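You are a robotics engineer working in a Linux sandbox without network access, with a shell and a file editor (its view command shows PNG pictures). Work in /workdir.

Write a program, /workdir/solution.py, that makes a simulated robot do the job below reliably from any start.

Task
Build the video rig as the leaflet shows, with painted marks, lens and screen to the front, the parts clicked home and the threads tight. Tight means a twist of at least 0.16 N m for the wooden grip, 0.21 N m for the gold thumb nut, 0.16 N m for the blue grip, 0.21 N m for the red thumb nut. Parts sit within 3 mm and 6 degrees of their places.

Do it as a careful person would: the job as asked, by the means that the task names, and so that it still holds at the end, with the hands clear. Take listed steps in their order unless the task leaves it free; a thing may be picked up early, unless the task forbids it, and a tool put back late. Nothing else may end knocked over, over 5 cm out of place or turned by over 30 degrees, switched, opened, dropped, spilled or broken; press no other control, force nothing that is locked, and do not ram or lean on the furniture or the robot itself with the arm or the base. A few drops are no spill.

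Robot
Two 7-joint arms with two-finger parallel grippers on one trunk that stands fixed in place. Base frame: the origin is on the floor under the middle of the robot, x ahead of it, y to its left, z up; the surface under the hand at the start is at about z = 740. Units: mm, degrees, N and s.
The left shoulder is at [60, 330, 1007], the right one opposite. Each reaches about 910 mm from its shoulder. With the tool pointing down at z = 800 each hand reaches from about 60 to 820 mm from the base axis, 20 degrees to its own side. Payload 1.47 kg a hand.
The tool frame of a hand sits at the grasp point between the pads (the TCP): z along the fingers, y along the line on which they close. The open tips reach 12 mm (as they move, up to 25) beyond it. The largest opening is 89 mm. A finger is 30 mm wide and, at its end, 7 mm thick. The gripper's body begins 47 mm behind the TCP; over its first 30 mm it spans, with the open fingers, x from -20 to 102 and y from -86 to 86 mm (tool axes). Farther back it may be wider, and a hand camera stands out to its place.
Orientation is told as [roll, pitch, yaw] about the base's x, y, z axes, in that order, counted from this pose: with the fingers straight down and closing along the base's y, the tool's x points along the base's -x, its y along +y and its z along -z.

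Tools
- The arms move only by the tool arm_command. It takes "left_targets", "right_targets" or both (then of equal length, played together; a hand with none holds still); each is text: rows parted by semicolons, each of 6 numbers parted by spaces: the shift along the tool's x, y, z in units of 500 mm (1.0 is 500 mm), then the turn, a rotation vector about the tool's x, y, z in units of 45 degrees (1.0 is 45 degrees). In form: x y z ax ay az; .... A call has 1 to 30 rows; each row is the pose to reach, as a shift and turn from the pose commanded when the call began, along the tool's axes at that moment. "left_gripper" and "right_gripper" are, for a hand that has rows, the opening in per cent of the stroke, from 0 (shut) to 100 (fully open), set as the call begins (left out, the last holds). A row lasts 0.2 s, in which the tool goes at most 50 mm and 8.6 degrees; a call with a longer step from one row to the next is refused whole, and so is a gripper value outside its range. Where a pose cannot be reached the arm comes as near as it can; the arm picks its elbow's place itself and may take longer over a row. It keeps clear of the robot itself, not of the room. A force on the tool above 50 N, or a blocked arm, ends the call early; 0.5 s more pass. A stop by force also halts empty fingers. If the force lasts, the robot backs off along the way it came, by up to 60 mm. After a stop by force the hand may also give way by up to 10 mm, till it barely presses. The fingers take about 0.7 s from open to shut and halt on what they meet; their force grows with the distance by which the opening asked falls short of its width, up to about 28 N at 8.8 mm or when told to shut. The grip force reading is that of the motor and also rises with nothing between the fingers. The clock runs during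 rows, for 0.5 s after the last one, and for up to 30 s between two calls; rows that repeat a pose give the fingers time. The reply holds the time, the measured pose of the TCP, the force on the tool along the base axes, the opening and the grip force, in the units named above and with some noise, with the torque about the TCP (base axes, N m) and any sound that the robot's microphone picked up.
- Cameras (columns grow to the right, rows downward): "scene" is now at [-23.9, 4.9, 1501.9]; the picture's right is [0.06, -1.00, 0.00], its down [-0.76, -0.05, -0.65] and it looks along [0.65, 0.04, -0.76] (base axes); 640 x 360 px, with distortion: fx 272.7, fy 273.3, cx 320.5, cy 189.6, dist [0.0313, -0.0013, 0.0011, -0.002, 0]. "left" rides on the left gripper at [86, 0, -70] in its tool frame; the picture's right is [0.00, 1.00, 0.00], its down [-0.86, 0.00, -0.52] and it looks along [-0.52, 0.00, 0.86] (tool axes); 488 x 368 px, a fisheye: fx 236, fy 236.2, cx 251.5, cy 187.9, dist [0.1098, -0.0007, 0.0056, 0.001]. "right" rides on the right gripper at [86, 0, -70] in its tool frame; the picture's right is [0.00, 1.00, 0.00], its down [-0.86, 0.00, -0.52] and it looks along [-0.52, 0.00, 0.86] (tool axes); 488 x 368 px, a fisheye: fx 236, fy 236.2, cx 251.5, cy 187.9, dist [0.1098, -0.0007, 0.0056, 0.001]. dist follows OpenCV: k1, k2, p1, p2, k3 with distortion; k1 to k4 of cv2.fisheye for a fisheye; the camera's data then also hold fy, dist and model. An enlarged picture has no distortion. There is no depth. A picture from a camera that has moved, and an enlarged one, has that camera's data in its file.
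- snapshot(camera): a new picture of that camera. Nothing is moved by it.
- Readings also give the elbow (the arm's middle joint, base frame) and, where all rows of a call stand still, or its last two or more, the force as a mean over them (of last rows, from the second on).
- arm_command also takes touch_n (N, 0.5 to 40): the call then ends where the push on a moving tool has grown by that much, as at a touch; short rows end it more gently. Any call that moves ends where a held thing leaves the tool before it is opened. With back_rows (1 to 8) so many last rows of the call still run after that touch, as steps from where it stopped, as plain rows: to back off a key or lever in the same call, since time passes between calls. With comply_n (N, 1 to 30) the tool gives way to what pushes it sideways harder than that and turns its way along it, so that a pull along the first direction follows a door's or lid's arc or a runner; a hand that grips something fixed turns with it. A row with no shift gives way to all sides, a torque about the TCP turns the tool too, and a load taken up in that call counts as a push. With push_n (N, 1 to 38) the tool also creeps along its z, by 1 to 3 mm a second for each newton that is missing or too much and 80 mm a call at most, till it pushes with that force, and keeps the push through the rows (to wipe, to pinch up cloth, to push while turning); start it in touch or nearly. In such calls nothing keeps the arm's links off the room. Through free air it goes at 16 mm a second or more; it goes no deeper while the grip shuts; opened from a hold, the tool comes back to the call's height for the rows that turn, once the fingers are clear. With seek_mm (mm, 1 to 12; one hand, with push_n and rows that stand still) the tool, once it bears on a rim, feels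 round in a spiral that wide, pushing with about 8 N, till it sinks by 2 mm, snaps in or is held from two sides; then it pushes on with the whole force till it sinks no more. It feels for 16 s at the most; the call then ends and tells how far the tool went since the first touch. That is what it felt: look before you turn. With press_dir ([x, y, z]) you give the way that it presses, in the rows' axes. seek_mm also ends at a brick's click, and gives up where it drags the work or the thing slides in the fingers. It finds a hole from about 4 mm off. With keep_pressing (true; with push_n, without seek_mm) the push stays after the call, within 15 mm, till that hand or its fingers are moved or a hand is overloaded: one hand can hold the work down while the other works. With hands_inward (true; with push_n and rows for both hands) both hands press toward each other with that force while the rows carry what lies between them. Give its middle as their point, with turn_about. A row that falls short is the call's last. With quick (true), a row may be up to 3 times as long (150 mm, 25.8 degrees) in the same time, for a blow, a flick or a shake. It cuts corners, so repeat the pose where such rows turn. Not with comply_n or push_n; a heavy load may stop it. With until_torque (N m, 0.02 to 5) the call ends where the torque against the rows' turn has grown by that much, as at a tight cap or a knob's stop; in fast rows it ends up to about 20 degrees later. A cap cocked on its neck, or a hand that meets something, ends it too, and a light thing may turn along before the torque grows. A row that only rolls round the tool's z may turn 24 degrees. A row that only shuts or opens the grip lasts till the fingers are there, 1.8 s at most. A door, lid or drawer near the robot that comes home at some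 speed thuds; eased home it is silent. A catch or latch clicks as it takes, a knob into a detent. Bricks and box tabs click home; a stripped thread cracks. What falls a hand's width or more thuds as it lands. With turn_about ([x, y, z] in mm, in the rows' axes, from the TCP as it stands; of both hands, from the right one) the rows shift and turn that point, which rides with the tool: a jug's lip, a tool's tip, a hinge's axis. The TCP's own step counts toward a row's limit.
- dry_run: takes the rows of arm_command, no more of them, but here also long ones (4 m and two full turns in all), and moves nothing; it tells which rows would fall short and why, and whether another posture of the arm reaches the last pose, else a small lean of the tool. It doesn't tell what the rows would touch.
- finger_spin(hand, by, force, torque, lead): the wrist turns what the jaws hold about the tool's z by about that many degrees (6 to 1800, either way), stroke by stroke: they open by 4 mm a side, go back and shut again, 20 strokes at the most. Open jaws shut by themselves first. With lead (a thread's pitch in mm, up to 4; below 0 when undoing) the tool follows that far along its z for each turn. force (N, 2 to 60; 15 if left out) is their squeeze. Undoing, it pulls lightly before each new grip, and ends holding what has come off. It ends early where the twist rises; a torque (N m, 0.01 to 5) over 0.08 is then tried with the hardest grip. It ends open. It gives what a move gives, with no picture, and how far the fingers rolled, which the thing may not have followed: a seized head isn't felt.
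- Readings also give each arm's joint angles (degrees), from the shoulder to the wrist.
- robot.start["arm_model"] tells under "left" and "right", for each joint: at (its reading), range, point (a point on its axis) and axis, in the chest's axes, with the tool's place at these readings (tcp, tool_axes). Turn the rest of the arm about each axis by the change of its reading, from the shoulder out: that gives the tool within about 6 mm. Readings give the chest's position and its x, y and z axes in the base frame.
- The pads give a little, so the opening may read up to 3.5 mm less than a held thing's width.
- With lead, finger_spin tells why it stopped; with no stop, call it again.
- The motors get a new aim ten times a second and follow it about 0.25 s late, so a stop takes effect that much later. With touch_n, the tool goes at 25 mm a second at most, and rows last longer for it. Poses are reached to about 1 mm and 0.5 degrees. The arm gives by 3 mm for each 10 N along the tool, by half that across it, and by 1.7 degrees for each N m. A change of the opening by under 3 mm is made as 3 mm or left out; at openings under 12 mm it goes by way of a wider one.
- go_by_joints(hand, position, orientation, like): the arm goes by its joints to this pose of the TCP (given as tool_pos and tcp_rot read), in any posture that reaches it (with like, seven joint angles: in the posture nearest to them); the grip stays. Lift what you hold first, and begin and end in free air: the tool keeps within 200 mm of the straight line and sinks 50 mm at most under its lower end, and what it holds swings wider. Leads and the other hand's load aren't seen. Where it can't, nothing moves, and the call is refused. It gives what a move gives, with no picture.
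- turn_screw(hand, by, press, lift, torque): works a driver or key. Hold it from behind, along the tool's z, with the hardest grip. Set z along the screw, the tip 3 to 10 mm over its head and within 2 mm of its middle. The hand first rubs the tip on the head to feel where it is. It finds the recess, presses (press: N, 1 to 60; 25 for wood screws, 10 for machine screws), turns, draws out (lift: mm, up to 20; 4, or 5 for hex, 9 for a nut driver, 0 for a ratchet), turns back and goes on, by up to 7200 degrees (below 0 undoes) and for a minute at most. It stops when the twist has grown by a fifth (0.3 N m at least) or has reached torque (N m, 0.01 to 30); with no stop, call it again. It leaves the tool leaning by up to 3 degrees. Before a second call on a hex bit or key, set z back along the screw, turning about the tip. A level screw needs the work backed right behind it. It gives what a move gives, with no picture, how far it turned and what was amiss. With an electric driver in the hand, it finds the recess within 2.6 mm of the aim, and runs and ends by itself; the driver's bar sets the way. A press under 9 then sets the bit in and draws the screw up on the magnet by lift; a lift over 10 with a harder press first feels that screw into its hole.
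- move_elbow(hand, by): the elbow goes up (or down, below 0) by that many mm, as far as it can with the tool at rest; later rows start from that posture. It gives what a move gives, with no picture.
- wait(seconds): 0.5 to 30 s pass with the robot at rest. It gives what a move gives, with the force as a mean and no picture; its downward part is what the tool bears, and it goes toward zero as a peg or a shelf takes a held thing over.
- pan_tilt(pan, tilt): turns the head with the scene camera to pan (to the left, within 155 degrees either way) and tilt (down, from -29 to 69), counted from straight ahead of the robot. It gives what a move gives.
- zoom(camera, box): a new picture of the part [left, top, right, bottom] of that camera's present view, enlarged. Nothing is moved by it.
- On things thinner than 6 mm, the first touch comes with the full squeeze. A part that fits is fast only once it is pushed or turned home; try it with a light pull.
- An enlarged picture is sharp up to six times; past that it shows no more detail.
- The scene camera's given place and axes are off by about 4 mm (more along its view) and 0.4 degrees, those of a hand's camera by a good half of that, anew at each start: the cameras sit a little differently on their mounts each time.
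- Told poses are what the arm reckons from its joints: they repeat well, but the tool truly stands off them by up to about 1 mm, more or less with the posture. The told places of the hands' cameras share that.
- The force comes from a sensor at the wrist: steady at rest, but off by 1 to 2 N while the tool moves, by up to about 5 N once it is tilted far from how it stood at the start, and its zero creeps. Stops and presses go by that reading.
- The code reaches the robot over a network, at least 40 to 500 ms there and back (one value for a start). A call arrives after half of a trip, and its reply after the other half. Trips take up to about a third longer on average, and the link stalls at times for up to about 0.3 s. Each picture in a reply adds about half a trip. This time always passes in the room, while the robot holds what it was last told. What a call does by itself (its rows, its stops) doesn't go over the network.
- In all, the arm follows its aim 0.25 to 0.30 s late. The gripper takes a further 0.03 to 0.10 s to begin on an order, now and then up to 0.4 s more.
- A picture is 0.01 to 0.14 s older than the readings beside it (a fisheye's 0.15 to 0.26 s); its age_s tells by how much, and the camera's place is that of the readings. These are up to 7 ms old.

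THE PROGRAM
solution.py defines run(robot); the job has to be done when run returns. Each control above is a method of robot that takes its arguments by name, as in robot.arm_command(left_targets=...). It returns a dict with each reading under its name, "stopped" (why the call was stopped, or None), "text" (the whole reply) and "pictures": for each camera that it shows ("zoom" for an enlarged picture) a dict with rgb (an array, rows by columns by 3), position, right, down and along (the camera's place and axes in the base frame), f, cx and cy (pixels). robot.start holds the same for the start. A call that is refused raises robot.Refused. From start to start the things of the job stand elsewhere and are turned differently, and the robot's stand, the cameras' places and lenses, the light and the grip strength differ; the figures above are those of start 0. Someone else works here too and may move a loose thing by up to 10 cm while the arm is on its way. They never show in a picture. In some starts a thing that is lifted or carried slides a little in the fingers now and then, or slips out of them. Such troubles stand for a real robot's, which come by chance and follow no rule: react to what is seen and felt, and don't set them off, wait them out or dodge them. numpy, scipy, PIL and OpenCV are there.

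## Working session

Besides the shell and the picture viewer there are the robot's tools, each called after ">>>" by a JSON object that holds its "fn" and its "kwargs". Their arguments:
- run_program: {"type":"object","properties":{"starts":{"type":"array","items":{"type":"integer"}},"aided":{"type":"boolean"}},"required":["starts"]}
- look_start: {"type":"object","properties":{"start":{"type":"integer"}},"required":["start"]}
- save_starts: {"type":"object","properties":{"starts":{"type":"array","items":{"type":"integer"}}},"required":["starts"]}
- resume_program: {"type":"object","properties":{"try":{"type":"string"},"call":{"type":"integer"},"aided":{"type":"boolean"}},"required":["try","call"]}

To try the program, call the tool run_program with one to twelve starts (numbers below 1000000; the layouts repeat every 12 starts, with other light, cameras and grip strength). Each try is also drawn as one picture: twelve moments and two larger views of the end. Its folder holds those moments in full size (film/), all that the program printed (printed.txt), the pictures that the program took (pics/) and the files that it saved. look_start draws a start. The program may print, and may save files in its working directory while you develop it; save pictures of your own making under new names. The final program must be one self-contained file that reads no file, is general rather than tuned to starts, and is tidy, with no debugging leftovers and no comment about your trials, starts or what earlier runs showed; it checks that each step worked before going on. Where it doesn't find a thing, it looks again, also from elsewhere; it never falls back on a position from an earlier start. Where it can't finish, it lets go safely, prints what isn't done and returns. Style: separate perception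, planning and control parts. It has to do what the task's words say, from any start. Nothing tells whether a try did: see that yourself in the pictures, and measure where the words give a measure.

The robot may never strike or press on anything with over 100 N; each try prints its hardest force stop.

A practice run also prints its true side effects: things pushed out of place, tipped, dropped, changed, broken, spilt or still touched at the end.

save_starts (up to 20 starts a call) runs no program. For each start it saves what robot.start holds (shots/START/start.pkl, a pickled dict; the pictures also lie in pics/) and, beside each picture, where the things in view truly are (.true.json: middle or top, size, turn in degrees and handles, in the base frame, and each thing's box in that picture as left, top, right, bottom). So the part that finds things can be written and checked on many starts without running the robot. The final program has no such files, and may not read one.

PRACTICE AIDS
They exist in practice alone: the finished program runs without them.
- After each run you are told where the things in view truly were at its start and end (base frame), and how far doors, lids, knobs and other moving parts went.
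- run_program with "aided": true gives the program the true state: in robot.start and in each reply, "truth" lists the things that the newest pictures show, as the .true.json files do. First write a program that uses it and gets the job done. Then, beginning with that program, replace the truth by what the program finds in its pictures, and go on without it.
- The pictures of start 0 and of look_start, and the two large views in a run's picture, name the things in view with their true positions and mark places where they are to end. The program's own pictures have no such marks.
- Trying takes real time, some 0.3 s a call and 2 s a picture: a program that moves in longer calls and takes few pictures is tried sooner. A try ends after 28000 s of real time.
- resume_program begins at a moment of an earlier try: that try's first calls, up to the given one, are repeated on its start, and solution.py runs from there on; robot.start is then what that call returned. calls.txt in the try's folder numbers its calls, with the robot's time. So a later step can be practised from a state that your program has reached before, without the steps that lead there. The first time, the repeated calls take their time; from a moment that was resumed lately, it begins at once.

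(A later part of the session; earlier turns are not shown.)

```bash
cd /workdir && cat src/c_robot.py; sed -n 1,420p src/f_planning.py
```

```text
# ======================================================================================================
# The robot's build
# ======================================================================================================

DOWN = np.diag([-1.0, 1.0, -1.0])       # the tool's axes at roll, pitch and yaw 0
SIDE = {"left": 1, "right": -1}
OTHER = {"left": "right", "right": "left"}
STROKE = 89.0
ARM_LENGTH, HAND_LENGTH, WRIST_OFFSET = 648.8, 247.0, 76.0
HAND_CAMERA = pose((86, 0, -70), np.array([[0, 1, 0], [-0.8555, 0, -0.5178], [-0.5178, 0, 0.8555]]).T)


def shoulder(hand):
    return np.array([60.0, 330.0 * SIDE[hand], 1007.0])


def upright_tool(position, yaw):
    """The tool pointing straight down."""
    return pose(position, rot(np.multiply.outer(yaw, Z)) @ DOWN)


def lean(T):
    return angle(T[..., :3, 2], -Z)


def posture(hand, T):
    """For tool poses: how much farther the arm could stretch, the roll of its last joint, and its wrist."""
    away = np.einsum("...ji,...j", T[..., :3, :3], T[..., :3, 3] - shoulder(hand))
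    radial = np.hypot(away[..., 0], away[..., 1])
    slack = ARM_LENGTH - np.hypot(away[..., 2] - HAND_LENGTH, radial - WRIST_OFFSET)
    local = -WRIST_OFFSET * unit(away * [1, 1, 0]) - HAND_LENGTH * Z
    wrist = T[..., :3, 3] + np.einsum("...ij,...j", T[..., :3, :3], local)
    return slack, np.degrees(np.arctan2(away[..., 1], away[..., 0])), wrist


def reaches(hand, T, slack=12.0, roll=152.0):
    spare, turn, wrist = posture(hand, T)
    apart = np.linalg.norm((wrist - shoulder(OTHER[hand]))[..., :2], axis=-1) > 245 + slack
    apart &= (wrist[..., 0] > 130) | (np.abs(wrist[..., 1]) > 400)
    return (spare > slack) & (spare < 400) & (np.abs(turn) < roll) & (wrist[..., 2] > 880) & (lean(T) < 92) & apart


def fingertip(opening):
    """How far the fingertips reach beyond the tool's origin."""
    return 25.3 - 55 * (1 - np.sqrt(1 - ((np.minimum(opening, STROKE) / 2 - 9) / 55) ** 2))


def finger_boxes(opening):
    """The fingers and the palm as boxes (low and high corner) in the half y > 0 of the tool's frame."""
    tip, half, knee = fingertip(opening), opening / 2, 51 + 0.42 * opening
    return np.array([[(-15, half, tip - 40), (15, half + 6.5, tip)],
                     [(-7.5, half, tip - 40), (7.5, half + 12.5, tip - 8.5)],
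                     [(-14, half + 1.5, tip - 60), (14, half + 16, tip - 38)],
                     [(-14, -1, -62), (14, half + 2, tip - 58)],
                     [(-8, half + 12, -90), (8, (half + 16 + knee) / 2, tip - 48)],
                     [(-8, half + 12, -90), (8, knee, -32 - 0.3 * opening)],
                     [(-22, -1, -150), (22, 52, -45)]])


def hand_boxes(opening):
    """The whole hand with its camera and flange."""
    return np.vstack([finger_boxes(opening),
                      [[(-37, -1, -150), (37, 52, -75)], [(-57, -1, -118), (-30, 22, -80)], [(70, -1, -100), (112, 15, -60)],
                       [(30, -1, -122), (86, 15, -85)], [(-42, -1, -290), (42, 42, -150)]]])


# ======================================================================================================
# Planning: what is known, and how much room there is
# ======================================================================================================

class Blocked(Trouble):
    """No grasp of a part is free."""


@dataclass
class Scene:
    ground: Ground
    rig: dict                   # the things built in so far, by part; the base plate comes first
    loose: dict                 # the parts that lie about, as far as their places are known
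    fixtures: list
    clutter: np.ndarray         # points on stands and unknown things
    site: np.ndarray            # the base plate's pose for the build
    lost: dict = field(default_factory=dict)    # the parts that have gone astray, as they were last known

    def things(self, *but):
        return [t for t in [*self.rig.values(), *self.loose.values(), *self.fixtures] if t.part not in but]

    def seat(self, part):
        return self.rig[PARTS[part.parent]].pose @ pose(part.seat)

    def move_rig(self, T):
        """Takes the base plate to the place and heading of this pose, and what is on it with it."""
        plate = self.rig[PLATE].pose
        motion = pose((*T[:2, 3], plate[2, 3]), rot(rotvec(T[:3, :3]) * Z)) @ np.linalg.inv(plate)
        for thing in self.rig.values():
            thing.pose = motion @ thing.pose

    def floor(self, level):
        """The ground with the rig on it, as far as that is under this level."""
        points = np.vstack([thing.skin for thing in self.rig.values()])
        return Relief(self.ground, points[points[:, 2] < max(level, self.site[2, 3] + 20)])

    def obstacles(self, *but, extra=()):
        return Obstacles(self.ground, [self.clutter, *(thing.skin for thing in self.things(*but)), *extra])

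    def ahead(self, part=None):
        """The scene as it will be when it is this part's turn, or at the end."""
        later = Scene(self.ground, {t.part: Thing(t.part, t.pose) for t in self.rig.values()}, dict(self.loose),
                      self.fixtures, self.clutter, self.site)
        later.move_rig(self.site)
        for earlier in itertools.takewhile(lambda other: other is not part, KIT):
            later.rig.setdefault(earlier, Thing(earlier, later.seat(earlier)))
            later.loose.pop(earlier, None)
        return later


@lru_cache(None)
def swept_boxes(width, spread):
    """Middles and half sizes of the boxes that the hand fills while it opens this much from this width."""
    narrow, wide = hand_boxes(width), hand_boxes(min(width + spread, STROKE))
    low, high = np.minimum(narrow[:, 0], wide[:, 0]), np.maximum(narrow[:, 1], wide[:, 1])
    extra = np.where(np.arange(len(low)) < 2, 0.0, np.where(np.arange(len(low)) < 7, 1.5, 5.0))[:, None]
    return ((low + high) / 2).astype(np.float32), ((high - low) / 2 + extra).astype(np.float32)


def lowest(ups, width, spread):
    """The height of the hand's lowest point, from the third rows of tool poses."""
    middles, halves = swept_boxes(width, spread)
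    up = np.stack([ups[..., 0], -np.abs(ups[..., 1]), ups[..., 2]], -1)
    return ups[..., 3] + (up @ middles.T - np.abs(up) @ halves.T).min(-1)


def box_gaps(local, middles, halves):
    """The least distance, axis by axis, from points in the tool's frame to the hand's mirrored boxes."""
    x, y, z = local.T[:, :, None]
    return np.maximum(np.maximum(np.abs(x - middles[:, 0]) - halves[:, 0], np.abs(np.abs(y) - middles[:, 1]) - halves[:, 1]),
                      np.abs(z - middles[:, 2]) - halves[:, 2]).min(initial=99.0)


@lru_cache(None)
def hand_points(opening):
    """Points all through the hand, in the tool's frame."""
    points = np.vstack([list(itertools.product(*(np.linspace(a, b, int((b - a) / 12) + 2) for a, b in box.T)))
                        for box in hand_boxes(opening)])
    return np.vstack([points, points * [1, -1, 1]]).astype(np.float32)


class Obstacles:
    """The ground, and points on everything that stands on it."""

    def __init__(self, ground, clouds):
        points = np.vstack(clouds)
        keys = np.floor(points / 2.5).astype(np.int64) @ [1 << 40, 1 << 20, 1]
        self.ground, self.points = ground, points[np.unique(keys, return_index=True)[1]].astype(np.float32)

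    def near(self, place, radius=420.0):
        other = copy.copy(self)
        other.points = self.points[np.linalg.norm(self.points[:, :2] - place[:2], axis=1) < radius]
        return other

    def headroom(self, tool, width, spread):
        """How far the hand is above the ground."""
        middles, halves = swept_boxes(width, spread)
        points = corners(np.stack([middles - halves, middles + halves], 1)).reshape(-1, 3)
        points = apply(tool, np.vstack([points, points * [1, -1, 1]]))
        return (points[:, 2] - self.ground.height(points)).min()

    def room(self, hand, tool, width, spread=0.0):
        """How far the hand and the forearm are from the things (up to 25 mm)."""
        local = (self.points - tool[:3, 3].astype(np.float32)) @ tool[:3, :3].astype(np.float32)
        local = local[(local[:, 2] < 50) & (np.abs(local[:, 1]) < 115) & (np.abs(local[:, 0] - 27) < 115)]
        room = min(25.0, box_gaps(local, *swept_boxes(width, spread)))
        wrist = posture(hand, tool)[2]
        high = self.points[self.points[:, 2] > wrist[2] - 90] - wrist
        along = unit(shoulder(hand) + 150 * Z - wrist)
        aside = high - np.outer(np.maximum(high @ along, 0), along)
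        return min(room, np.linalg.norm(aside, axis=1).min(initial=99.0) - 62)

    def room_for(self, part, T):
        """How far the box round a part is from the things."""
        shape = part.shape
        local = apply(inv(T), self.near(T[:3, 3], 2 * shape.radius + 60).points)
        return (np.abs(local - shape.middle) - (shape.high - shape.low) / 2).max(1).min(initial=99.0)


# ======================================================================================================
# Planning: paths
# ======================================================================================================

def line(A, B, step=40.0, turn=7.5):
    """Poses on the straight way from A (left out) to B."""
    distance, degrees = gap(A, B)
    count = int(max(1, np.ceil(distance / step), np.ceil(degrees / turn)))
    return between(A, B, np.arange(1, count + 1) / count)


def backed(T, by):
    return T @ pose(-by * Z)


def swing(hand, A, B):
    """The same, turning the way round that the wrist can go; None if the arm cannot follow."""
    tilts = [np.cross(-Z, T[:3, 2]) for T in (A, B)]
    tilts = [unit(tilt) * lean(T) for tilt, T in zip(tilts, (A, B))]
    first, last = (rotvec(rot(-tilt) @ T[:3, :3] @ DOWN)[2] for tilt, T in zip(tilts, (A, B)))
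    for yaw in sorted(last - first + np.array([-360, 0, 360]), key=abs)[:2]:
        count = int(max(gap(A, B)[0] / 40, (abs(yaw) + np.linalg.norm(tilts[1] - tilts[0])) / 8)) + 1
        share = np.arange(1, count + 1)[:, None] / count
        poses = pose(A[:3, 3] + share * (B[:3, 3] - A[:3, 3]),
                     rot(tilts[0] + share * (tilts[1] - tilts[0])) @ rot((first + share * yaw) * Z) @ DOWN)
        rolls = posture(hand, np.vstack([A[None], poses]))[1]
        if reaches(hand, poses, 0, 180).all() and np.abs(np.diff(rolls)).max() < 90:
            return poses
    return None


def raised(hand, T, level):
    """The pose at this height, drawn toward the shoulder as far as the arm's length demands."""
    T = shifted(T, max(0.0, level - T[2, 3]) * Z)
    for _ in range(4):
        T = shifted(T, unit((shoulder(hand) - T[:3, 3]) * [1, 1, 0]) * max(0.0, 6 - posture(hand, T)[0]))
    return T


def route(hand, start, end, obstacles, opening, load=None):
    """The lowest clear way up, across and down, as tool poses; load is a thing in the tool's frame."""
    def room(T):
        free = min(obstacles.room(hand, T, opening), obstacles.headroom(T, opening, 0.0))
        if load is None:
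            return free
        held = T @ load.pose
        return min(free, obstacles.room_for(load.part, held), obstacles.ground.clearance(load.part, held) + 5)

    least = [min(room(T), 4.0) - 1.5 for T in (start, end)]
    for level in np.arange(min(start[2, 3], end[2, 3]), max(1180, start[2, 3] + 1, end[2, 3] + 1), 20):
        up, over = raised(hand, start, level), raised(hand, end, level)
        across = swing(hand, up, over)
        if across is None or any(room(T) < 16 for T in [*across[::-1], up]):
            continue
        halfway = [between(A, B, [0.5])[0] for A, B in zip([up, *across], across)]
        rise, drop = line(start, up, 15), line(over, end, 15)
        if all(room(T) > margin for poses, margin in ((halfway, 14), (rise, least[0]), (drop, least[1])) for T in poses):
            rise = [*line(start, up), up] if gap(start, up)[0] > 1 else []
            drop = [over, *line(over, end, 30)] if gap(over, end)[0] > 1 else []
            return np.array([*rise, *across, *drop])
    raise Trouble("there is no clear way for the hand")


def viewpoints(hand, target, distance, obstacles, elevations=(50, 65, 80, 89)):
    """Tool poses from which the hand's camera sees a point from this far, past the fingers."""
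    azimuth, elevation, spin = np.array(list(itertools.product(range(0, 360, 20), elevations, range(0, 360, 30)))).T
    R = rot(np.outer(azimuth, Z)) @ rot(np.outer(elevation - 90, Y)) @ DOWN @ rot(np.outer(spin, Z))
    tools = pose(target - distance * R[:, :, 2], R @ rot(-12 * X)) @ inv(HAND_CAMERA)
    nearby = obstacles.near(target, distance + 350)
    return np.array([T for T in tools[reaches(hand, tools, 25, 140) & (lean(tools) < 45)]
                     if nearby.headroom(T, STROKE, 0.0) > 22 and nearby.room(hand, T, STROKE) > 22]).reshape(-1, 4, 4)


def plan_view(place, normal, scene, part):
    """A hand, and a pose from which its camera sees a place on a face of a part; None if there is none."""
    options = []
    for hand in HANDS if normal[2] > -0.3 else ():
        for tool in viewpoints(hand, place, 190, scene.obstacles(), (35, 50, 70)):
            eye = (tool @ HAND_CAMERA)[:3, 3]
            options.append((angle(eye - place, normal) + np.linalg.norm(place - shoulder(hand)) / 15, hand, tool, eye))
    for _, hand, tool, eye in sorted(options, key=lambda option: option[0]):
        if angle(eye - place, normal) < 62 and unhidden((place + 2 * normal)[None], eye, scene.things(part))[0]:
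            return hand, tool
    return None


def varied(tools, count):
    """A few of the poses that differ as much as they can."""
    chosen = [tools[np.argmin(lean(tools))]] if len(tools) else []
    while 0 < len(chosen) < min(count, len(tools)):
        chosen.append(tools[np.argmax(np.min([gap(tools, T)[1] + angle(tools[:, :3, 2], T[:3, 2]) for T in chosen], 0))])
    return chosen


# ======================================================================================================
# Planning: grasps and regrasps
# ======================================================================================================

GRASP = np.dtype([("pose", float, (4, 4)), ("width", float), ("cost", float), ("centre", float, 3), ("skim", bool)])
STANDOFF, LIFT, HOVER = 60.0, 28.0, 8.0
REGRASP_COST, HANDOVER_COST = 2.5, 6.0
THIN = 6.0


def pinches(part):
    """Pairs of opposite faces with room for a finger on each: the axis, the width, and points midway between them."""
    shape = part.shape
    for axis in (0, 2) if part.turns >= 4 else (0, 1, 2):
        closing, counts = np.eye(3)[axis], (shape.high - shape.low) // 3
        scales = [[0.0] if i == axis else shape.middle[i] + 1.5 * np.arange(-counts[i], counts[i] + 1) for i in range(3)]
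        cells = np.array(list(itertools.product(*scales)))
        faces = {1: [], -1: []}
        for outward, found in faces.items():
            levels = {round((outward * v[:, axis]).max(), 2) for v, _ in shape.pieces[:shape.solids]}
            for level in sorted(a * outward for a in levels if not any(0 < b - a < 0.7 for b in levels)):
                filled = [shape.distance(cells + (level + step * outward) * closing) < 0 for step in (-part.give, 0.5, 4, 8, 12)]
                if (axis, level) not in part.tender:
                    found.append((level, filled[0] & ~np.any(filled[1:], 0)))
        for (low, near), (high, far) in itertools.product(faces[-1], faces[1]):
            if 1.5 < high - low < 80 and np.sum(near & far) > 24:
                yield closing, round(float(high - low), 1), cells[near & far] + (low + high) / 2 * closing


def grasps_from(part, R, width, cells):
    """Firm grasps on a pair of faces with the tool turned so: for each depth the best and the outermost ones."""
    mass, weight = part.bulk
    local, skin = cells @ R, (part.shape.skin @ R).astype(np.float32)
    middles, halves = swept_boxes(width + 1, 6.0)
    sides = part.shape.middle @ R[:, 0] + np.clip(part.shape.radius / 7, 4, 7) * np.arange(-9, 10)
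    for depth in (6, 9, 13, 19, 28):
        found = []
        for side in sides:
            band = local[np.abs(local[:, 0] - side) < 14]
            tip = band[:, 2].min(initial=np.inf) + depth
            contact = band[band[:, 2] < tip - 1]
            if len(contact) < 12 or tip > band[:, 2].max() + 4:
                continue
            centre, twist = contact.mean(0), 36 * np.sqrt(contact.var(0).sum())
            strain = weight * np.linalg.norm((centre - mass @ R)[::2]) / twist
            cost = 3 * strain + 110 / twist + 1.5 / (tip - centre[2]) + 6 / len(contact) + ((centre[0] - side) / 12) ** 2
            origin = np.float32([side, centre[1], tip - fingertip(width)])
            if strain < 0.5 and cost < 2.6 and box_gaps(skin - origin, middles, halves + np.float32([2, 0, 2])) > 0:
                found.append((pose(R @ origin, R), width, cost, R @ centre, False))
        if found:
            costs = np.array([grasp[2] for grasp in found])
            good = np.nonzero(costs < costs.min() + 0.6)[0]
            yield from (found[i] for i in sorted({good[0], costs.argmin(), good[-1]}))


def skimming_grasps(part):
    """Grasps by the edges of a thin part that lies flat, with the fingertips on the ground."""
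    size, mass = part.shape.high - part.shape.low, part.bulk[0]
    places = [(Y, z * Z) for z in np.linspace(-3, 0.45 * size[2], 4)] + [(Z, part.shape.middle)]
    for ahead, (closing, centre) in itertools.product((X, -X), places) if size[0] < THIN else ():
        width = round(size @ closing, 1)
        if width < 78:
            origin = centre + (size[0] / 2 - 0.3 - fingertip(width)) * ahead
            yield pose(origin, np.c_[np.cross(closing, ahead), closing, ahead]), width, 3 + np.linalg.norm(centre - mass) / 10, centre, True


@lru_cache(None)
def grasps_of(part):
    """Records of: the tool's pose in the part's frame, the width, a cost, the contact's middle, and if it skims the ground."""
    found = list(skimming_grasps(part))
    for (closing, width, cells), turn in itertools.product(pinches(part), range(0, 360, 15)):
        ahead = rot(turn * closing) @ np.roll(closing, 1)
        found += grasps_from(part, np.c_[np.cross(closing, ahead), closing, ahead], width, cells)
    found += [(T @ pose(R=rot(180 * Z)), *rest) for T, *rest in found]
    return np.array(found, GRASP).view(np.recarray)


def least_headroom(grasps):
    return np.where(grasps.skim, -2.0, 1.2)


def posture_costs(hand, tools, easy_lean=45.0):
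    slack, roll, _ = posture(hand, tools)
    return np.where(reaches(hand, tools), (lean(tools) / easy_lean) ** 2.5 + 4 / np.maximum(slack, 4) + 0.4 * (roll / 150) ** 4, np.inf)


def hold_costs(part, T, grasps, floor, rise=LIFT, easy_lean=45.0):
    """For each spin of a part in this pose, each hand and each grasp: what the posture costs; inf if it is impossible."""
    poses = T @ part.spins
    costs = np.full((len(poses), 2, len(grasps)), np.inf, np.float32)
    ups = poses[:, 2] @ grasps.pose.transpose(2, 1, 0)
    usable = ups[2] < -0.48
    for width in np.unique(grasps.width):
        own = grasps.width == width
        usable[:, own] &= lowest(np.moveaxis(ups[..., own], 0, -1), width, 6.0) > floor + least_headroom(grasps[own])
    spin, index = np.nonzero(usable)
    tools = poses[spin] @ grasps.pose[index]
    for h, hand in enumerate(HANDS):
        cost = grasps.cost[index] / 2 + posture_costs(hand, tools, easy_lean)
        costs[spin, h, index] = np.where(reaches(hand, shifted(tools, rise * Z), 4), cost, np.inf)
    return costs


def table_cost(obstacles, hand, tool, grasp, spread):
    """What the lack of room costs at a pose for picking up or putting down."""
    if obstacles.headroom(tool, grasp.width, spread) < least_headroom(grasp) or not reaches(hand, backed(tool, STANDOFF), 2, 158):
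        return np.inf
    room = min(obstacles.room(hand, T, grasp.width, spread) for T in (tool, backed(tool, 25)))
    return 2 / room if room > 1 else np.inf


def release_spread(width):
    return max(6.0, 12.5 - width)


def letting_go(obstacles, hand, tool, width, part, margin):
    """The cost, and the height over its seat, at which the hand had best let go of a part that is safely in."""
    options = []
    for rise in (0, 2, 5, 9, 14, 20):
        if rise <= max(0, part.entry - 12):
            room = obstacles.room(hand, shifted(tool, rise * Z), width, release_spread(width))
            if room > margin:
                options.append((rise / 8 + 2 / max(room, 0.3), rise))
            if room > 5:
                break
    return min(options, default=(np.inf, None))


def seat_cost(obstacles, hand, tool, grasp, part):
    return letting_go(obstacles, hand, tool, grasp.width, part, 1.2)[0] + np.linalg.norm(grasp.centre[:2]) / 60


def seat_costs(part, seat, grasps):
    """Like hold_costs, for putting the part into its seat; a thread needs the tool on its axis, with room to turn."""
    costs = hold_costs(part, seat, grasps, 0.0, part.entry + HOVER + 12, 28.0)
    if part.joint == "thread":
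        along_axis = (lean(grasps.pose) < 1) & (np.linalg.norm(grasps.pose[:, :2, 3], axis=1) < 1) & (grasps.width > 26)
        for h, hand in enumerate(HANDS):
            roll = posture(hand, (seat @ part.spins)[:, None] @ grasps.pose)[1]
            costs[:, h][~along_axis | (np.abs(roll - 105) > 20)] = np.inf
    return costs


def in_the_way(points, scene, bar_too, margin=0.0):
    """Which points lie where the base plate slides or the hands work round the rig."""
    x, y, _ = np.moveaxis(apply(inv(scene.site), points), -1, 0)
    y = np.abs(y) - margin
    return (x > -140 - margin) & (y < 128) | bar_too & (np.abs(x - STUD_X) < 62 + margin) & (y < 215)


def rests(part, scene, wanted, faces=None):
    """Poses in which a part could be put down on free, even ground, clear of the rig, near the wanted places."""
    ground, shape = scene.ground, part.shape
    faces = faces or [down for down, topple in part.faces if topple > 10 or part.turns == ROUND]
    taken = cKDTree(scene.obstacles(part).points[::3, :2])
    grid = np.array(list(itertools.product(range(320, 740, 15), range(-540, 600, 15), [0.0])))
    half = min(np.sort(shape.high - shape.low)[1] / 2 + 6, 45)
    free = taken.query(grid[:, :2], distance_upper_bound=120)[0].clip(0, 120)
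    usable = (free > half + 16) & (np.abs(ground.inside_mat(grid)) > half) & ~in_the_way(grid, scene, True, half)
    yaws = [np.arange(0, 360 / part.turns if abs(down[2]) > 0.99 else 360, 30) for down in faces]
    R = np.vstack([rot(np.outer(yaw, Z)) @ rot(aligning(down, -Z)) for yaw, down in zip(yaws, faces)])
    found = {}
    for place in wanted:
        remoteness = np.linalg.norm(grid[:, :2] - place[:2], axis=1) - 3 * free
        for spot in np.nonzero(usable)[0][np.argsort(remoteness[usable])][:400:3]:
            poses = ground.settled(part, pose(grid[spot] - R @ shape.middle, R))
            points = apply(poses, feet(part))
            inside = ground.inside_mat(points)
            good = ((inside.min(1) > 4) | (inside.max(1) < -4)) & (points[..., 0].min(1) > 285)
            good &= ~in_the_way(points, scene, True).any(1)
            good[good] = np.isinf(taken.query(points[good][..., :2], distance_upper_bound=20)[0]).all(1)
            if good.any():
                found[spot] = poses[good]
                break
    return [T for poses in found.values() for T in poses]


@dataclass
class Transfer:
    """One grasp, and the poses of the part from which and to which it leads."""
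    hand: str
    grasp: np.record
    spread: float
    source: np.ndarray
    target: np.ndarray
    final: bool
    cost: float
    onward: "Transfer" = None   # set if the other hand takes the part over in the air


def cheapest_chain(costs, least_stops):
    """From costs by site, hand and grasp (site 0 is the start, 1 the seat, the others are stops on the table):
    the site, hand and grasp at each picking up and putting down, and the sum."""
    onward, values = [costs[1]], []
    for _ in range(3 if len(costs) > 2 else 0):
        values.append((costs[2:] + onward[-1]).min((1, 2)))
        onward.append((costs[2:] + values[-1][:, None, None]).min(0) + REGRASP_COST)
    totals = [(costs[0] + cost).min() if stops >= least_stops else np.inf for stops, cost in enumerate(onward)]
    chain, site = [], 0
    for stops in range(np.argmin(totals), -1, -1) if np.isfinite(min(totals)) else ():
        hold = np.unravel_index(np.argmin(costs[site] + onward[stops]), costs[1].shape)
        chain.append((site, *hold))
        site = 2 + np.argmin(costs[(slice(2, None), *hold)] + values[stops - 1]) if stops else 1
        chain.append((site, *hold))
    return chain, min(totals)
```

```bash
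cd /workdir && sed -n 420,732p src/f_planning.py
```

```text
    return chain, min(totals)


class Regrasps:
    """Plans a part's way to its seat, with stops on the table if need be; room is checked only where it matters."""

    def __init__(self, thing, scene, shunned=(), spread=11.0):
        self.part, self.scene, self.shunned, self.spread = thing.part, scene, shunned, spread
        self.grasps, later = grasps_of(self.part), scene.ahead(self.part)
        self.sites = [thing.pose, later.seat(self.part)]
        self.costs = [hold_costs(self.part, thing.pose, self.grasps, scene.ground.height(thing.middle, 30)),
                      seat_costs(self.part, self.sites[1], self.grasps)]
        self.obstacles, self.at_seat = scene.obstacles(self.part), later.obstacles(self.part)
        self.checked = set()

    def check(self, site, spin, h, index):
        """Adds the cost of the room there, for this grasp and for those that differ from it only by a shift."""
        part, grasps, hand = self.part, self.grasps, HANDS[h]
        obstacles = (self.at_seat if site == 1 else self.obstacles).near(self.sites[site][:3, 3], 330)
        alike = (grasps.width == grasps.width[index]) & (gap(grasps.pose, grasps.pose[index])[1] < 1)
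        for i in np.nonzero(alike & np.isfinite(self.costs[site][spin, h]))[0]:
            tool = self.sites[site] @ part.spins[spin] @ grasps.pose[i]
            cost = (seat_cost(obstacles, hand, tool, grasps[i], part) if site == 1
                    else table_cost(obstacles, hand, tool, grasps[i], self.spread))
            failures = sum(other == hand and np.less(gap(tool, T), (10, 20)).all() for other, T in self.shunned)
            self.costs[site][spin, h, i] += cost + 2 * failures
            self.checked.add((site, spin, h, i))

    def can_pick(self):
        """Whether there is room for any grasp of the part where it lies."""
        costs = self.costs[0]
        for flat in np.argsort(costs, axis=None)[:min(np.isfinite(costs).sum(), 1500)]:
            hold = np.unravel_index(flat, costs.shape)
            if (0, *hold) not in self.checked:
                self.check(0, *hold)
            if np.isfinite(costs[hold]):
                return True
        return False

    def cheapest(self, costs, least, least_stops):
        chain, total = cheapest_chain(least, least_stops)
        return [(site, costs[site][:, h, index].argmin(), h, index) for site, h, index in chain], total

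    def search(self, least_stops):
        """The first transfer of the cheapest chain in which there is room for every hold, or None."""
        least = np.array([cost.min(0) for cost in self.costs])
        for _ in range(200):
            holds, total = self.cheapest(self.costs, least, least_stops)
            if self.checked.issuperset(holds):
                break
            for hold in holds:
                if hold not in self.checked:
                    self.check(*hold)
                    least[hold[0]] = self.costs[hold[0]].min(0)
        else:
            sure = [np.full_like(cost, np.inf) for cost in self.costs]
            for site, *hold in self.checked:
                sure[site][tuple(hold)] = self.costs[site][tuple(hold)]
            holds, total = self.cheapest(sure, np.array([cost.min(0) for cost in sure]), least_stops)
        return self.transfer(*holds[:2], total) if holds else None

    def transfer(self, first, second, cost):
        source, target = (self.sites[site] @ self.part.spins[spin] for site, spin, _, _ in (first, second))
        return Transfer(HANDS[first[2]], self.grasps[first[3]], self.spread, source, target, second[0] == 1, cost)

    def first_transfer(self, aside=False):
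        """The next transfer, or None. With aside, the part is first put down somewhere else."""
        best = None if aside else self.search(0)
        here = self.sites[0][:3, 3]
        near = [here, 410 * X, 470 * X + np.sign(here[1]) * 280 * Y]
        wide = [np.array([x, y]) for x in (370, 560) for y in (-420, -250, 250, 420)]
        for places, good_enough in (near, REGRASP_COST + 2 + self.costs[1].min()), (wide, 14 + self.costs[1].min()):
            if best and best.cost < good_enough:
                break
            self.add_stops(places)
            best = self.search(int(aside)) or best
        return best

    def add_stops(self, places, faces=None):
        for T in rests(self.part, self.scene, places, faces):
            self.sites.append(T)
            self.costs.append(hold_costs(self.part, T, self.grasps, self.scene.ground.height(T[:3, 3])))


def hands_apart(first, first_width, second, second_width):
    """How far two hands in these poses stay from each other while they open a little."""
    gaps = []
    for A, own, B, other in (first, first_width, second, second_width), (second, second_width, first, first_width):
        points = apply((inv(A) @ B).astype(np.float32), hand_points(round(other + 3)))
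        gaps.append(box_gaps(points[points[:, 2] < 45], *swept_boxes(own, 11.0)))
    return min(gaps)


def meeting(hand, given, taken):
    """The cost, and the pose in the air, at which a part held in one grasp is best taken in another by the other hand."""
    down, side = unit(given[:3, 2] + taken[:3, 2]), unit(given[:3, 2] - taken[:3, 2])
    level = Rotation.align_vectors([-Z, -SIDE[hand] * Y], [down, side])[0].as_matrix()
    yaw, pitch, roll = np.array(list(itertools.product(range(-45, 46, 15), (-20, 0), (-12, 0, 12))), float).T
    R = rot(np.outer(yaw, Z)) @ rot(np.outer(pitch, Y)) @ rot(np.outer(roll, X)) @ level
    poses = pose([450, 0, 940] - R @ taken[:3, 3], R)
    costs = (yaw / 45) ** 2
    for either, tools in (hand, poses @ given), (OTHER[hand], poses @ taken):
        costs = np.where(reaches(either, backed(tools, STANDOFF)), costs + posture_costs(either, tools, 60.0), np.inf)
    return costs.min(), poses[costs.argmin()]


def spun(grasp, spin):
    """The same grasp on another one of a part's like sides."""
    return np.array([(spin @ grasp.pose, grasp.width, grasp.cost, apply(spin, grasp.centre), grasp.skim)], GRASP).view(np.recarray)[0]


def crossing(poses, other):
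    """Whether two hands could hold a part in these grasps at once, as far as their directions tell."""
    return np.abs(angle(poses[..., :3, 2], other[:3, 2]) - 112) < 42


class Handovers(Regrasps):
    """The same for a way whose last leg begins in the air, where one hand takes the part from the other."""

    def __init__(self, thing, scene, shunned=(), spread=11.0):
        super().__init__(thing, scene, shunned, spread)
        part, seat, costs = self.part, self.sites[1], self.costs[1]
        for flat in np.argsort(costs, axis=None)[:400]:
            hold = np.unravel_index(flat, costs.shape)
            if np.isfinite(costs[hold]) and (1, *hold) not in self.checked:
                super().check(1, *hold)
        self.last_legs = [[], []]       # by the hand that gives
        for cost, spin, h, index in sorted((float(costs[hold[1:]]), *hold[1:]) for hold in self.checked):
            for side in part.spins[::max(1, part.turns // 4)] if cost < np.inf and len(self.last_legs[1 - h]) < 40 else ():
                target = seat @ part.spins[spin] @ inv(side)
                self.last_legs[1 - h].append(Transfer(HANDS[h], spun(self.grasps[index], side), 11.0, None, target, True, cost))
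        self.costs[1], self.checked, self.meetings = np.full((1, 2, len(self.grasps)), np.inf, np.float32), set(), {}
        for h, legs in enumerate(self.last_legs):
            for leg in legs[::-1]:
                self.costs[1][0, h, crossing(self.grasps.pose, leg.grasp.pose)] = HANDOVER_COST + leg.cost

    def check(self, site, spin, h, index):
        if site != 1:
            return super().check(site, spin, h, index)
        grasp, self.costs[1][0, h, index] = self.grasps[index], np.inf
        self.checked.add((1, 0, h, index))
        for leg in self.last_legs[h]:
            taken = leg.grasp
            if crossing(grasp.pose, taken.pose) and hands_apart(grasp.pose, grasp.width, taken.pose, taken.width) > 3.5:
                extra, T = meeting(HANDS[h], grasp.pose, taken.pose)
                if extra < np.inf:
                    self.costs[1][0, h, index] = HANDOVER_COST + leg.cost + extra
                    self.meetings[h, index] = replace(leg, source=T)
                    break

    def transfer(self, first, second, cost):
        transfer = super().transfer(first, second, cost)
        if not transfer.final:
            return transfer
        onward = self.meetings[first[2:]]
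        return replace(transfer, target=onward.source, final=False, onward=onward)


def tumbled(part, downs):
    """The part's own directions that point down once it has come to rest, if it is let go with these down."""
    points = part.shape.vertices - part.bulk[0]
    for _ in range(160):
        lowest_points = points[(downs @ points.T).argmax(-1)]
        downs = unit(downs - 0.015 * unit(lowest_points - downs * np.sum(lowest_points * downs, -1, keepdims=True)))
    return downs


def come_to_rest(thing, ground):
    """The pose in which a part will lie that has been let go on the ground."""
    turn = aligning(thing.pose[:3, :3] @ tumbled(thing.part, -thing.pose[2, :3]), -Z)
    return ground.settled(thing.part, turned(thing.pose, turn * (np.linalg.norm(turn) > 12), thing.middle))


class Tumbles(Regrasps):
    """The last resort for a part that can be picked up, but not brought to its seat: it is put down so that it tips over."""

    def __init__(self, thing, scene, shunned=(), spread=11.0):
        super().__init__(thing, scene, shunned, spread)
        self.costs[1] = np.zeros((1, 2, len(self.grasps)), np.float32)
        self.checked = set(itertools.product([1], [0], range(2), range(len(self.grasps))))

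    def first_transfer(self, aside=False):
        part, here, downs = self.part, self.sites[0], sphere(30)
        ends = tumbled(part, downs)
        other = angle(ends[:, None], part.spins[:, :3, :3] @ -here[2, :3]).min(1) > 30
        upright = angle(ends, -Z) < 10
        choices = [[-here[2, :3]]] if aside else [downs[other & upright & (angle(downs, -Z) < 50)], downs[other]]
        for faces in choices if aside or here[2, 2] < 0.98 else ():
            if len(faces):
                self.add_stops([here[:3, 3], 470 * X + np.sign(here[1, 3]) * 280 * Y], list(faces))
                transfer = self.search(1)
                if transfer:
                    return transfer
        return None


def plan_transfer(thing, scene, shunned, aside):
    """The next transfer of a loose part: by way of the table if that will do, else by way of the other hand."""
    for kind, spread in itertools.product((Regrasps, Handovers, Tumbles), (11.0, 6.0)):
        planner = kind(thing, scene, shunned, spread)
        transfer = planner.first_transfer(aside) if planner.can_pick() else None
        if transfer:
            return transfer
    raise Blocked("no grasp is free")


def neighbours(thing, scene):
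    """The loose things close to this one: first those whose removal frees the most grasps."""
    part, tree = thing.part, cKDTree(thing.skin[:, :2])
    grasps = grasps_of(part)
    holds = np.argwhere(np.isfinite(hold_costs(part, thing.pose, grasps, scene.ground.level)))
    rated = []
    for other in scene.loose.values():
        distance = tree.query(other.skin[::5, :2])[0].min()
        if other is not thing and distance < 80 and len(holds):
            alone = Obstacles(scene.ground, [other.skin])
            rooms = [alone.room(HANDS[h], thing.pose @ part.spins[spin] @ grasps.pose[i], grasps.width[i], 11.0)
                     for spin, h, i in thinned(holds, 60)]
            rated.append((np.mean(np.less(rooms, 1.5)) - distance / 1000, other))
    return [other for share, other in sorted(rated, key=lambda pair: -pair[0]) if share > 0]


def on_tool_axis(grip):
    """Whether a held part would turn on the spot when the wrist rolls."""
    return np.linalg.norm(grip.load.pose[:2, 3]) < 2.2 + grip.load.pose[2, 3] / 40 and lean(grip.load.pose) < 4


def rest_cost(grip, T, obstacles):
    """What it costs to put a held part down in this pose."""
    tool = T @ inv(grip.load.pose)
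    if not (reaches(grip.hand, tool, 8, 157) and reaches(grip.hand, shifted(tool, 15 * Z), 2, 157)):
        return np.inf
    return (lean(tool) / 45) ** 2 + table_cost(obstacles, grip.hand, tool, grip.grasp, 11.0)


def fits_there(grip, T, scene):
    return np.isfinite(rest_cost(grip, T, scene.obstacles()))


def easiest_rest(grip, held, scene):
    """Where to put down a held part that cannot go where it was meant to; at worst, it is set down as it hangs."""
    part, obstacles = held.part, scene.obstacles()
    for faces in None, [-held.pose[2, :3]]:
        places = rests(part, scene, (held.middle, shoulder(grip.hand) * [7, 0.6, 0]), faces)
        poses = [T @ spin for T in places for spin in part.spins[::max(1, part.turns // 8)]]
        poses.sort(key=lambda T: gap(T, held.pose)[0] / 4 + gap(T, held.pose)[1] + 2 * lean(T @ inv(grip.load.pose)))
        for T in poses:
            if np.isfinite(rest_cost(grip, T, obstacles)):
                return T
    raise Trouble("there is no place to put it down")


def pressing_poses(thing, point, frame, hands, tilts):
    """Hands, and poses in which their shut fingertips touch a point on top of a thing; the best come first."""
    options, own = [], Obstacles(None, [thing.skin])
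    for hand, yaw, tilt, aside in itertools.product(hands, range(0, 360, 15), tilts, (0, 5, -5, 10, -10)):
        R = frame @ rot(yaw * Z) @ DOWN @ rot(tilt * X)
        tool = pose(point - R @ [aside, 6.5 * np.sign(-R[2, 1]) * bool(tilt), fingertip(0)], R)
        slack, roll, _ = posture(hand, shifted(tool, 12 * Z))
        if reaches(hand, shifted(tool, 12 * Z), 8):
            cost = (2 * np.sin(np.radians(yaw)) ** 2 + (tilt / 15) ** 2 + (aside / 8) ** 2 + 6 / slack + 0.4 * (roll / 150) ** 4
                    + 0.8 * hands.index(hand))
            options.append((cost, hand, tool))
    return ((hand, tool) for _, hand, tool in sorted(options, key=lambda option: option[0])
            if own.room(hand, shifted(tool, 3 * Z), 0.0) > 1.5)


def plan_press(thing, obstacles, hands):
    """The hand and the tool's pose in which shut fingertips touch a part's top where it is pressed home."""
    point = apply(thing.pose, thing.part.press)
    obstacles = obstacles.near(point, 300)
    for hand, tool in pressing_poses(thing, point, thing.pose[:3, :3], hands, (0, 10, -10, 20, -20)):
        if obstacles.room(hand, tool, 0.0) > 1.5:
            return hand, tool
    raise Trouble("there is no room to press it home")


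def ways_out(thing, scene, obstacles):
    """Shifts along the ground by which a part could slide into the open; the best come first."""
    skin, rated = thinned(thing.skin, 200), []
    heights = obstacles.points[:, 2]
    tree = cKDTree(obstacles.points[(heights > skin[:, 2].min() + 3) & (heights < skin[:, 2].max() + 40)])
    least = min(tree.query(skin)[0].min(), 3.0) - 1
    for direction in rot(np.outer(range(0, 360, 20), Z)) @ X:
        for length in range(5, 75, 5):
            there = shifted(thing.pose, length * direction)
            distances = tree.query(skin + length * direction, distance_upper_bound=45)[0].clip(0, 45)
            if distances.min() < least or scene.ground.clearance(thing.part, there) < -3 or there[0, 3] < 320:
                break
            if length >= 20:
                remoteness = min(np.linalg.norm(there[:2, 3] - shoulder(hand)[:2]) for hand in HANDS)
                rated.append((distances.min() + distances.mean() - length / 10 - max(remoteness - 600, 0) / 2, length * direction))
    return [shift for _, shift in sorted(rated, key=lambda pair: -pair[0])]


def plan_drag(thing, scene):
    """A hand, the pose in which its shut fingertips touch the top of a part, and the shift that draws that into the open."""
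    skin, mass = thing.skin, apply(thing.pose, thing.part.bulk[0])
    top = skin[np.argmax(skin[:, 2] - 0.4 * np.linalg.norm((skin - mass)[:, :2], axis=1))]
    obstacles = scene.obstacles(thing.part).near(top, 380)
    shifts = ways_out(thing, scene, obstacles)[:60:2]
    for hand, tool in pressing_poses(thing, top, np.eye(3), list(HANDS), (0, 15, -15, 30, -30, 45, -45)):
        if min(obstacles.room(hand, T, 0.0) for T in (tool, backed(tool, 20), backed(tool, 40))) > 1:
            for shift in shifts:
                if all(reaches(hand, T, 8) and obstacles.room(hand, T, 0.0) > 1 for T in line(tool, shifted(tool, shift), 12)[::-1]):
                    return hand, tool, shift
    raise Blocked("no grasp is free, and it cannot be drawn into the open")


def pushing_pose(hand):
    """The tool's pose, in the base plate's frame, in which shut fingers lie against the plate's front edge."""
    R = rot(-8 * Y) @ rot(180 * Z) @ DOWN
    return pose((PLATE.shape.low[0], 100 * SIDE[hand], 7) - R @ [15, 0, fingertip(0)], R)
```

```bash
cd /workdir && awk '$1>=522 && $1<=582' runs/024_start20/log.txt | grep -v "facing" | cut -c1-150 | head -70
```

```text
524    l r17  (298.7 618.6 1061.2) (-0.1 0.4 -129.7) F (-0.2 0.5 0.8)  w 88.8
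525  recheck memory (576.4 237.8 748.4) up(1.00 0.00 -0.00) yaw -180 err(1.4 -0.2 -0.6) moved(1.0) v7/4
525 PLAN memory card left y 23.8 lean 0/45 HANDOVER cost 10.9 centre (0.0 0.0 2.8)
527    l r14 gripper=39.1 (562.2 235.6 832.9) (0.3 -0.1 -179.6) F (-0.3 0.4 0.9)  w 34.4
529  recheck memory (576.0 237.6 748.8) up(1.00 0.00 0.00) yaw -180 err(1.0 -0.4 -0.2) moved(0.6) v7/7
530    l r1  (563.1 238.2 812.0) (-0.2 0.0 -179.9) F (0.0 0.4 1.1)  w 34.4
531    l r7 touch_n=4 (562.8 237.9 778.9) (0.3 0.0 -179.9) F (0.0 0.1 0.7)  w 34.4
532    l r11 touch_n=2 (563.0 237.7 772.9) (0.0 0.0 -179.9) F (-0.2 0.5 0.7)  w 34.4 touch8
533    l r1 gripper=15.5 (563.7 237.2 775.6) (0.2 0.2 179.9) F (-0.6 0.5 6.5)  w 13.1
534    l r1 gripper=30.4 (563.5 236.9 775.8) (0.2 0.2 179.8) F (-0.2 0.4 0.8)  w 27.2
534 TROUBLE in take : the fingers did not find it as thick as it is
535    l r4  (562.1 237.4 817.3) (-0.2 -0.1 179.9) F (-0.4 0.3 0.7)  w 27.2
535 PLAN memory card left y 23.8 lean 0/45 HANDOVER cost 13.0 centre (0.0 0.0 2.8)
537    l r2 gripper=39.1 (563.7 236.9 834.1) (0.3 -0.1 179.9) F (-0.2 0.1 0.8)  w 35.2
539  recheck memory (577.0 232.5 748.8) up(1.00 0.00 0.00) yaw 180 err(1.0 0.5 -0.2) moved(5.2) v2/7
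540    l r1  (563.3 233.5 811.0) (-0.2 0.4 179.9) F (-0.2 0.1 0.9)  w 35.2
541    l r7 touch_n=4 (564.2 232.5 779.2) (0.2 -0.2 179.4) F (0.0 0.0 0.8)  w 35.2
542    l r11 touch_n=2 (564.4 232.7 773.1) (0.2 -0.1 179.4) F (-0.3 0.5 1.1)  w 35.2 touch8
543    l r1 gripper=15.5 (565.0 232.6 775.3) (0.3 0.0 179.4) F (-0.6 0.8 6.1)  w 13.1
544    l r1 gripper=30.4 (564.6 232.3 775.6) (0.3 -0.2 179.4) F (-0.4 0.2 0.9)  w 27.2
544 TROUBLE in take : the fingers did not find it as thick as it is
545    l r3  (563.9 232.4 818.1) (0.3 -0.1 179.4) F (-0.2 0.3 0.7)  w 27.2
545 PLAN memory card left y 23.8 lean 0/45 HANDOVER cost 14.6 centre (0.0 0.0 2.8)
547    l r2 gripper=39.1 (564.3 232.8 832.9) (-0.3 0.2 179.8) F (0.0 0.4 0.8)  w 35.2
549  recheck memory (577.9 227.2 748.8) up(1.00 0.00 0.00) yaw 179 err(0.9 0.2 -0.2) moved(5.4) v2/2
550    l r1  (564.0 227.2 811.3) (-0.3 -0.2 179.3) F (-0.2 0.2 0.7)  w 35.2
551    l r7 touch_n=4 (564.6 227.5 778.8) (0.2 0.2 179.3) F (-0.2 -0.1 0.9)  w 35.2
552    l r11 touch_n=2 (565.3 226.9 772.8) (0.2 0.2 179.3) F (0.0 0.2 1.1)  w 35.2 touch9
553    l r1 gripper=15.5 (566.3 227.3 775.5) (0.3 0.4 179.8) F (-0.5 0.9 6.1)  w 14.1
554    l r1 gripper=31.6 (566.0 227.1 775.7) (0.2 0.2 179.8) F (-0.1 0.2 0.8)  w 28.0
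554 TROUBLE in take : the fingers did not find it as thick as it is
555    l r4  (564.7 226.9 817.8) (0.2 0.2 179.8) F (-0.4 0.3 0.8)  w 28.0
555 PLAN memory card left y 23.8 lean 0/45 HANDOVER cost 12.5 centre (0.0 0.0 2.8)
557    l r2 gripper=39.1 (565.4 228.2 833.9) (0.2 -0.2 179.3) F (-0.2 0.1 0.8)  w 35.2
559  recheck memory (578.7 222.4 748.8) up(1.00 0.00 0.00) yaw -179 err(0.7 0.4 -0.2) moved(4.9) v4/2
560    l r1  (565.7 221.6 810.8) (-0.1 0.3 -179.0) F (-0.2 0.3 0.8)  w 35.2
561    l r7 touch_n=4 (565.2 221.8 779.3) (-0.1 -0.2 -178.9) F (-0.1 0.1 0.8)  w 35.2
562    l r11 touch_n=2 (565.7 222.3 773.1) (-0.1 -0.2 -178.4) F (-0.4 0.1 1.2)  w 35.2 touch9
563    l r1 gripper=15.5 (565.7 222.3 773.4) (0.0 -0.1 -178.4) F (0.3 -0.4 2.1)  w 24.0
564    l r4 touch_n=5.0 (565.8 222.0 801.0) (-0.1 -0.1 -178.5) F (0.2 0.1 0.7)  w 24.0
566    l r19  (449.4 50.6 924.8) (0.2 44.9 90.3) F (-0.1 0.2 0.7)  w 24.0
568  inhand sup 0.94 seen 151 d (-0.7 -0.3 0.1) (0.1 1.0 -0.3) doubt (0.5 0.3 0.5 0.7 0.8 0.6) err(0.7 -0.5 0.1)
570    r r17 gripper=14.7 (449.8 -40.1 983.2) (-43.8 -0.2 -179.6) F (1.1 -0.9 0.5)  w 12.8
573  inhand sup 0.95 seen 214 d (-0.8 -0.0 1.2) (0.0 0.5 0.2) doubt (0.4 0.3 0.4 0.5 0.4 0.6) err(0.2 -0.4 -1.6)
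574    r r1  (451.3 -36.6 978.6) (-43.8 -0.3 -179.6) F (1.8 -0.9 -0.2)  w 12.8 heard: thud stopped in row 1 (left hand): the held thing left the tool;
575    r r11 touch_n=4 (449.7 0.6 940.1) (-43.4 -0.2 -179.5) F (1.3 -0.9 0.3)  w 12.8
576    r r1  (450.9 1.5 939.2) (-43.3 -0.2 -179.5) F (0.9 -0.8 0.3)  w 12.8
577    r r1 gripper=0.0 (450.9 1.4 939.2) (-43.3 -0.2 -179.5) F (0.8 -1.0 0.5)  w 0.0
578    r r1 gripper=15.7 (450.9 1.4 939.2) (-43.3 -0.2 -179.5) F (0.9 -0.8 0.3)  w 14.1
578 TROUBLE in take_over : the fingers did not find it as thick as it is
579    r r4  (451.3 -40.4 982.0) (-43.4 0.0 -179.7) F (1.2 -0.8 0.2)  w 14.1
580    l r3 touch_n=5.0 (449.3 50.9 940.1) (0.1 44.9 90.3) F (0.0 0.2 0.7)  w 14.1
580 TROUBLE in get_rid : it slipped out of the fingers
582    r r17  (298.3 -619.9 1058.6) (-0.2 0.1 130.0) F (0.6 -0.1 0.0)  w 14.1
```

```bash
cd /workdir && ls runs/024_start20 runs/024_start20/film | head -40; awk '$1>=1495 && $1<=1580' runs/024_start20/log.txt | grep -v "^[0-9]*    [lr] " | cut -c1-150 | head -30; awk '$1>=1940 && $1<=2070' runs/024_start20/log.txt | grep -v "^[0-9]*    [lr] " | cut -c1-150 | head -30; ls runs/024_start20/pics | awk -F_ '$1>=1497 && $1<=1580' | grep png | tr '\n' ' '
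```

```text
runs/024_start20:
calls.txt
ck_00.pkl
ck_03.pkl
ck_05.pkl
ck_06.pkl
ck_09.pkl
ck_11.pkl
ck_14.pkl
ck_16.pkl
ck_17.pkl
ck_20.pkl
ck_s.pkl
film
film.png
k
log.txt
ov
pics
printed.txt
solution.py

runs/024_start20/film:
00_0s.png
01_120s.png
02_265s.png
03_637s.png
04_1087s.png
05_1657s.png
06_2284s.png
07_3136s.png
08_3864s.png
09_4749s.png
10_5551s.png
11_6552s.png
1495 TROUBLE forced drop diffuser (779.7 -346.0 923.8)
1497 TROUBLE in go : it slipped out of the fingers
1510  atseat diffuser NONE  [748.0, 810.0]
1535  recheck NONE 
1564  recheck NONE 
1573  recheck NONE 
1573 TROUBLE in search : it is nowhere to be seen
1955  recheck NONE 
1984  recheck diffus (647.0 -812.6 772.4) up(-0.15 -0.45 -0.88) yaw 88 err(-136.8 -468.0 -1.9) moved(26.7) v2/2
1984 PLAN diffuser right y 65.4 lean 43/68 HANDOVER cost 11.0 centre (0.0 0.0 16.5)
1988  recheck diffus (664.3 -832.3 763.6) up(-0.51 -0.84 -0.16) yaw -69 err(-116.5 -485.3 -14.0) moved(27.6) v1/2
1988 PLAN diffuser right x 3.9 lean 33/45 HANDOVER cost 9.0 centre (0.0 -23.2 9.8)
1989   DRY right hand would fall short: row 5, 6, 7, 8, 9 (row 5: joint 1 at its end (1 is at the shoulder); short by 6.0 mm and 5.0 degrees; another 
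1989 TROUBLE in go : the arm cannot go that way
1995  recheck NONE 
2018  recheck NONE 
2027  recheck NONE 
2056  recheck NONE 
2065  recheck NONE 
2065 TROUBLE in search : it is nowhere to be seen
1497_zoom.png 1498_zoom.png 1499_zoom.png 1500_zoom.png 1501_zoom.png 1503_zoom.png 1504_zoom.png 1506_zoom.png 1507_zoom.png 1510_zoom.png 1511_zoom.png 1513_zoom.png 1514_zoom.png 1518_zoom.png 1523_zoom.png 1526_zoom.png 1529_zoom.png 1530_zoom.png 1537_zoom.png 1538_zoom.png 1540_zoom.png 1541_zoom.png 1556_zoom.png 1557_zoom.png 1560_zoom.png 1561_zoom.png 1573_zoom.png 1578_zoom.png 
```

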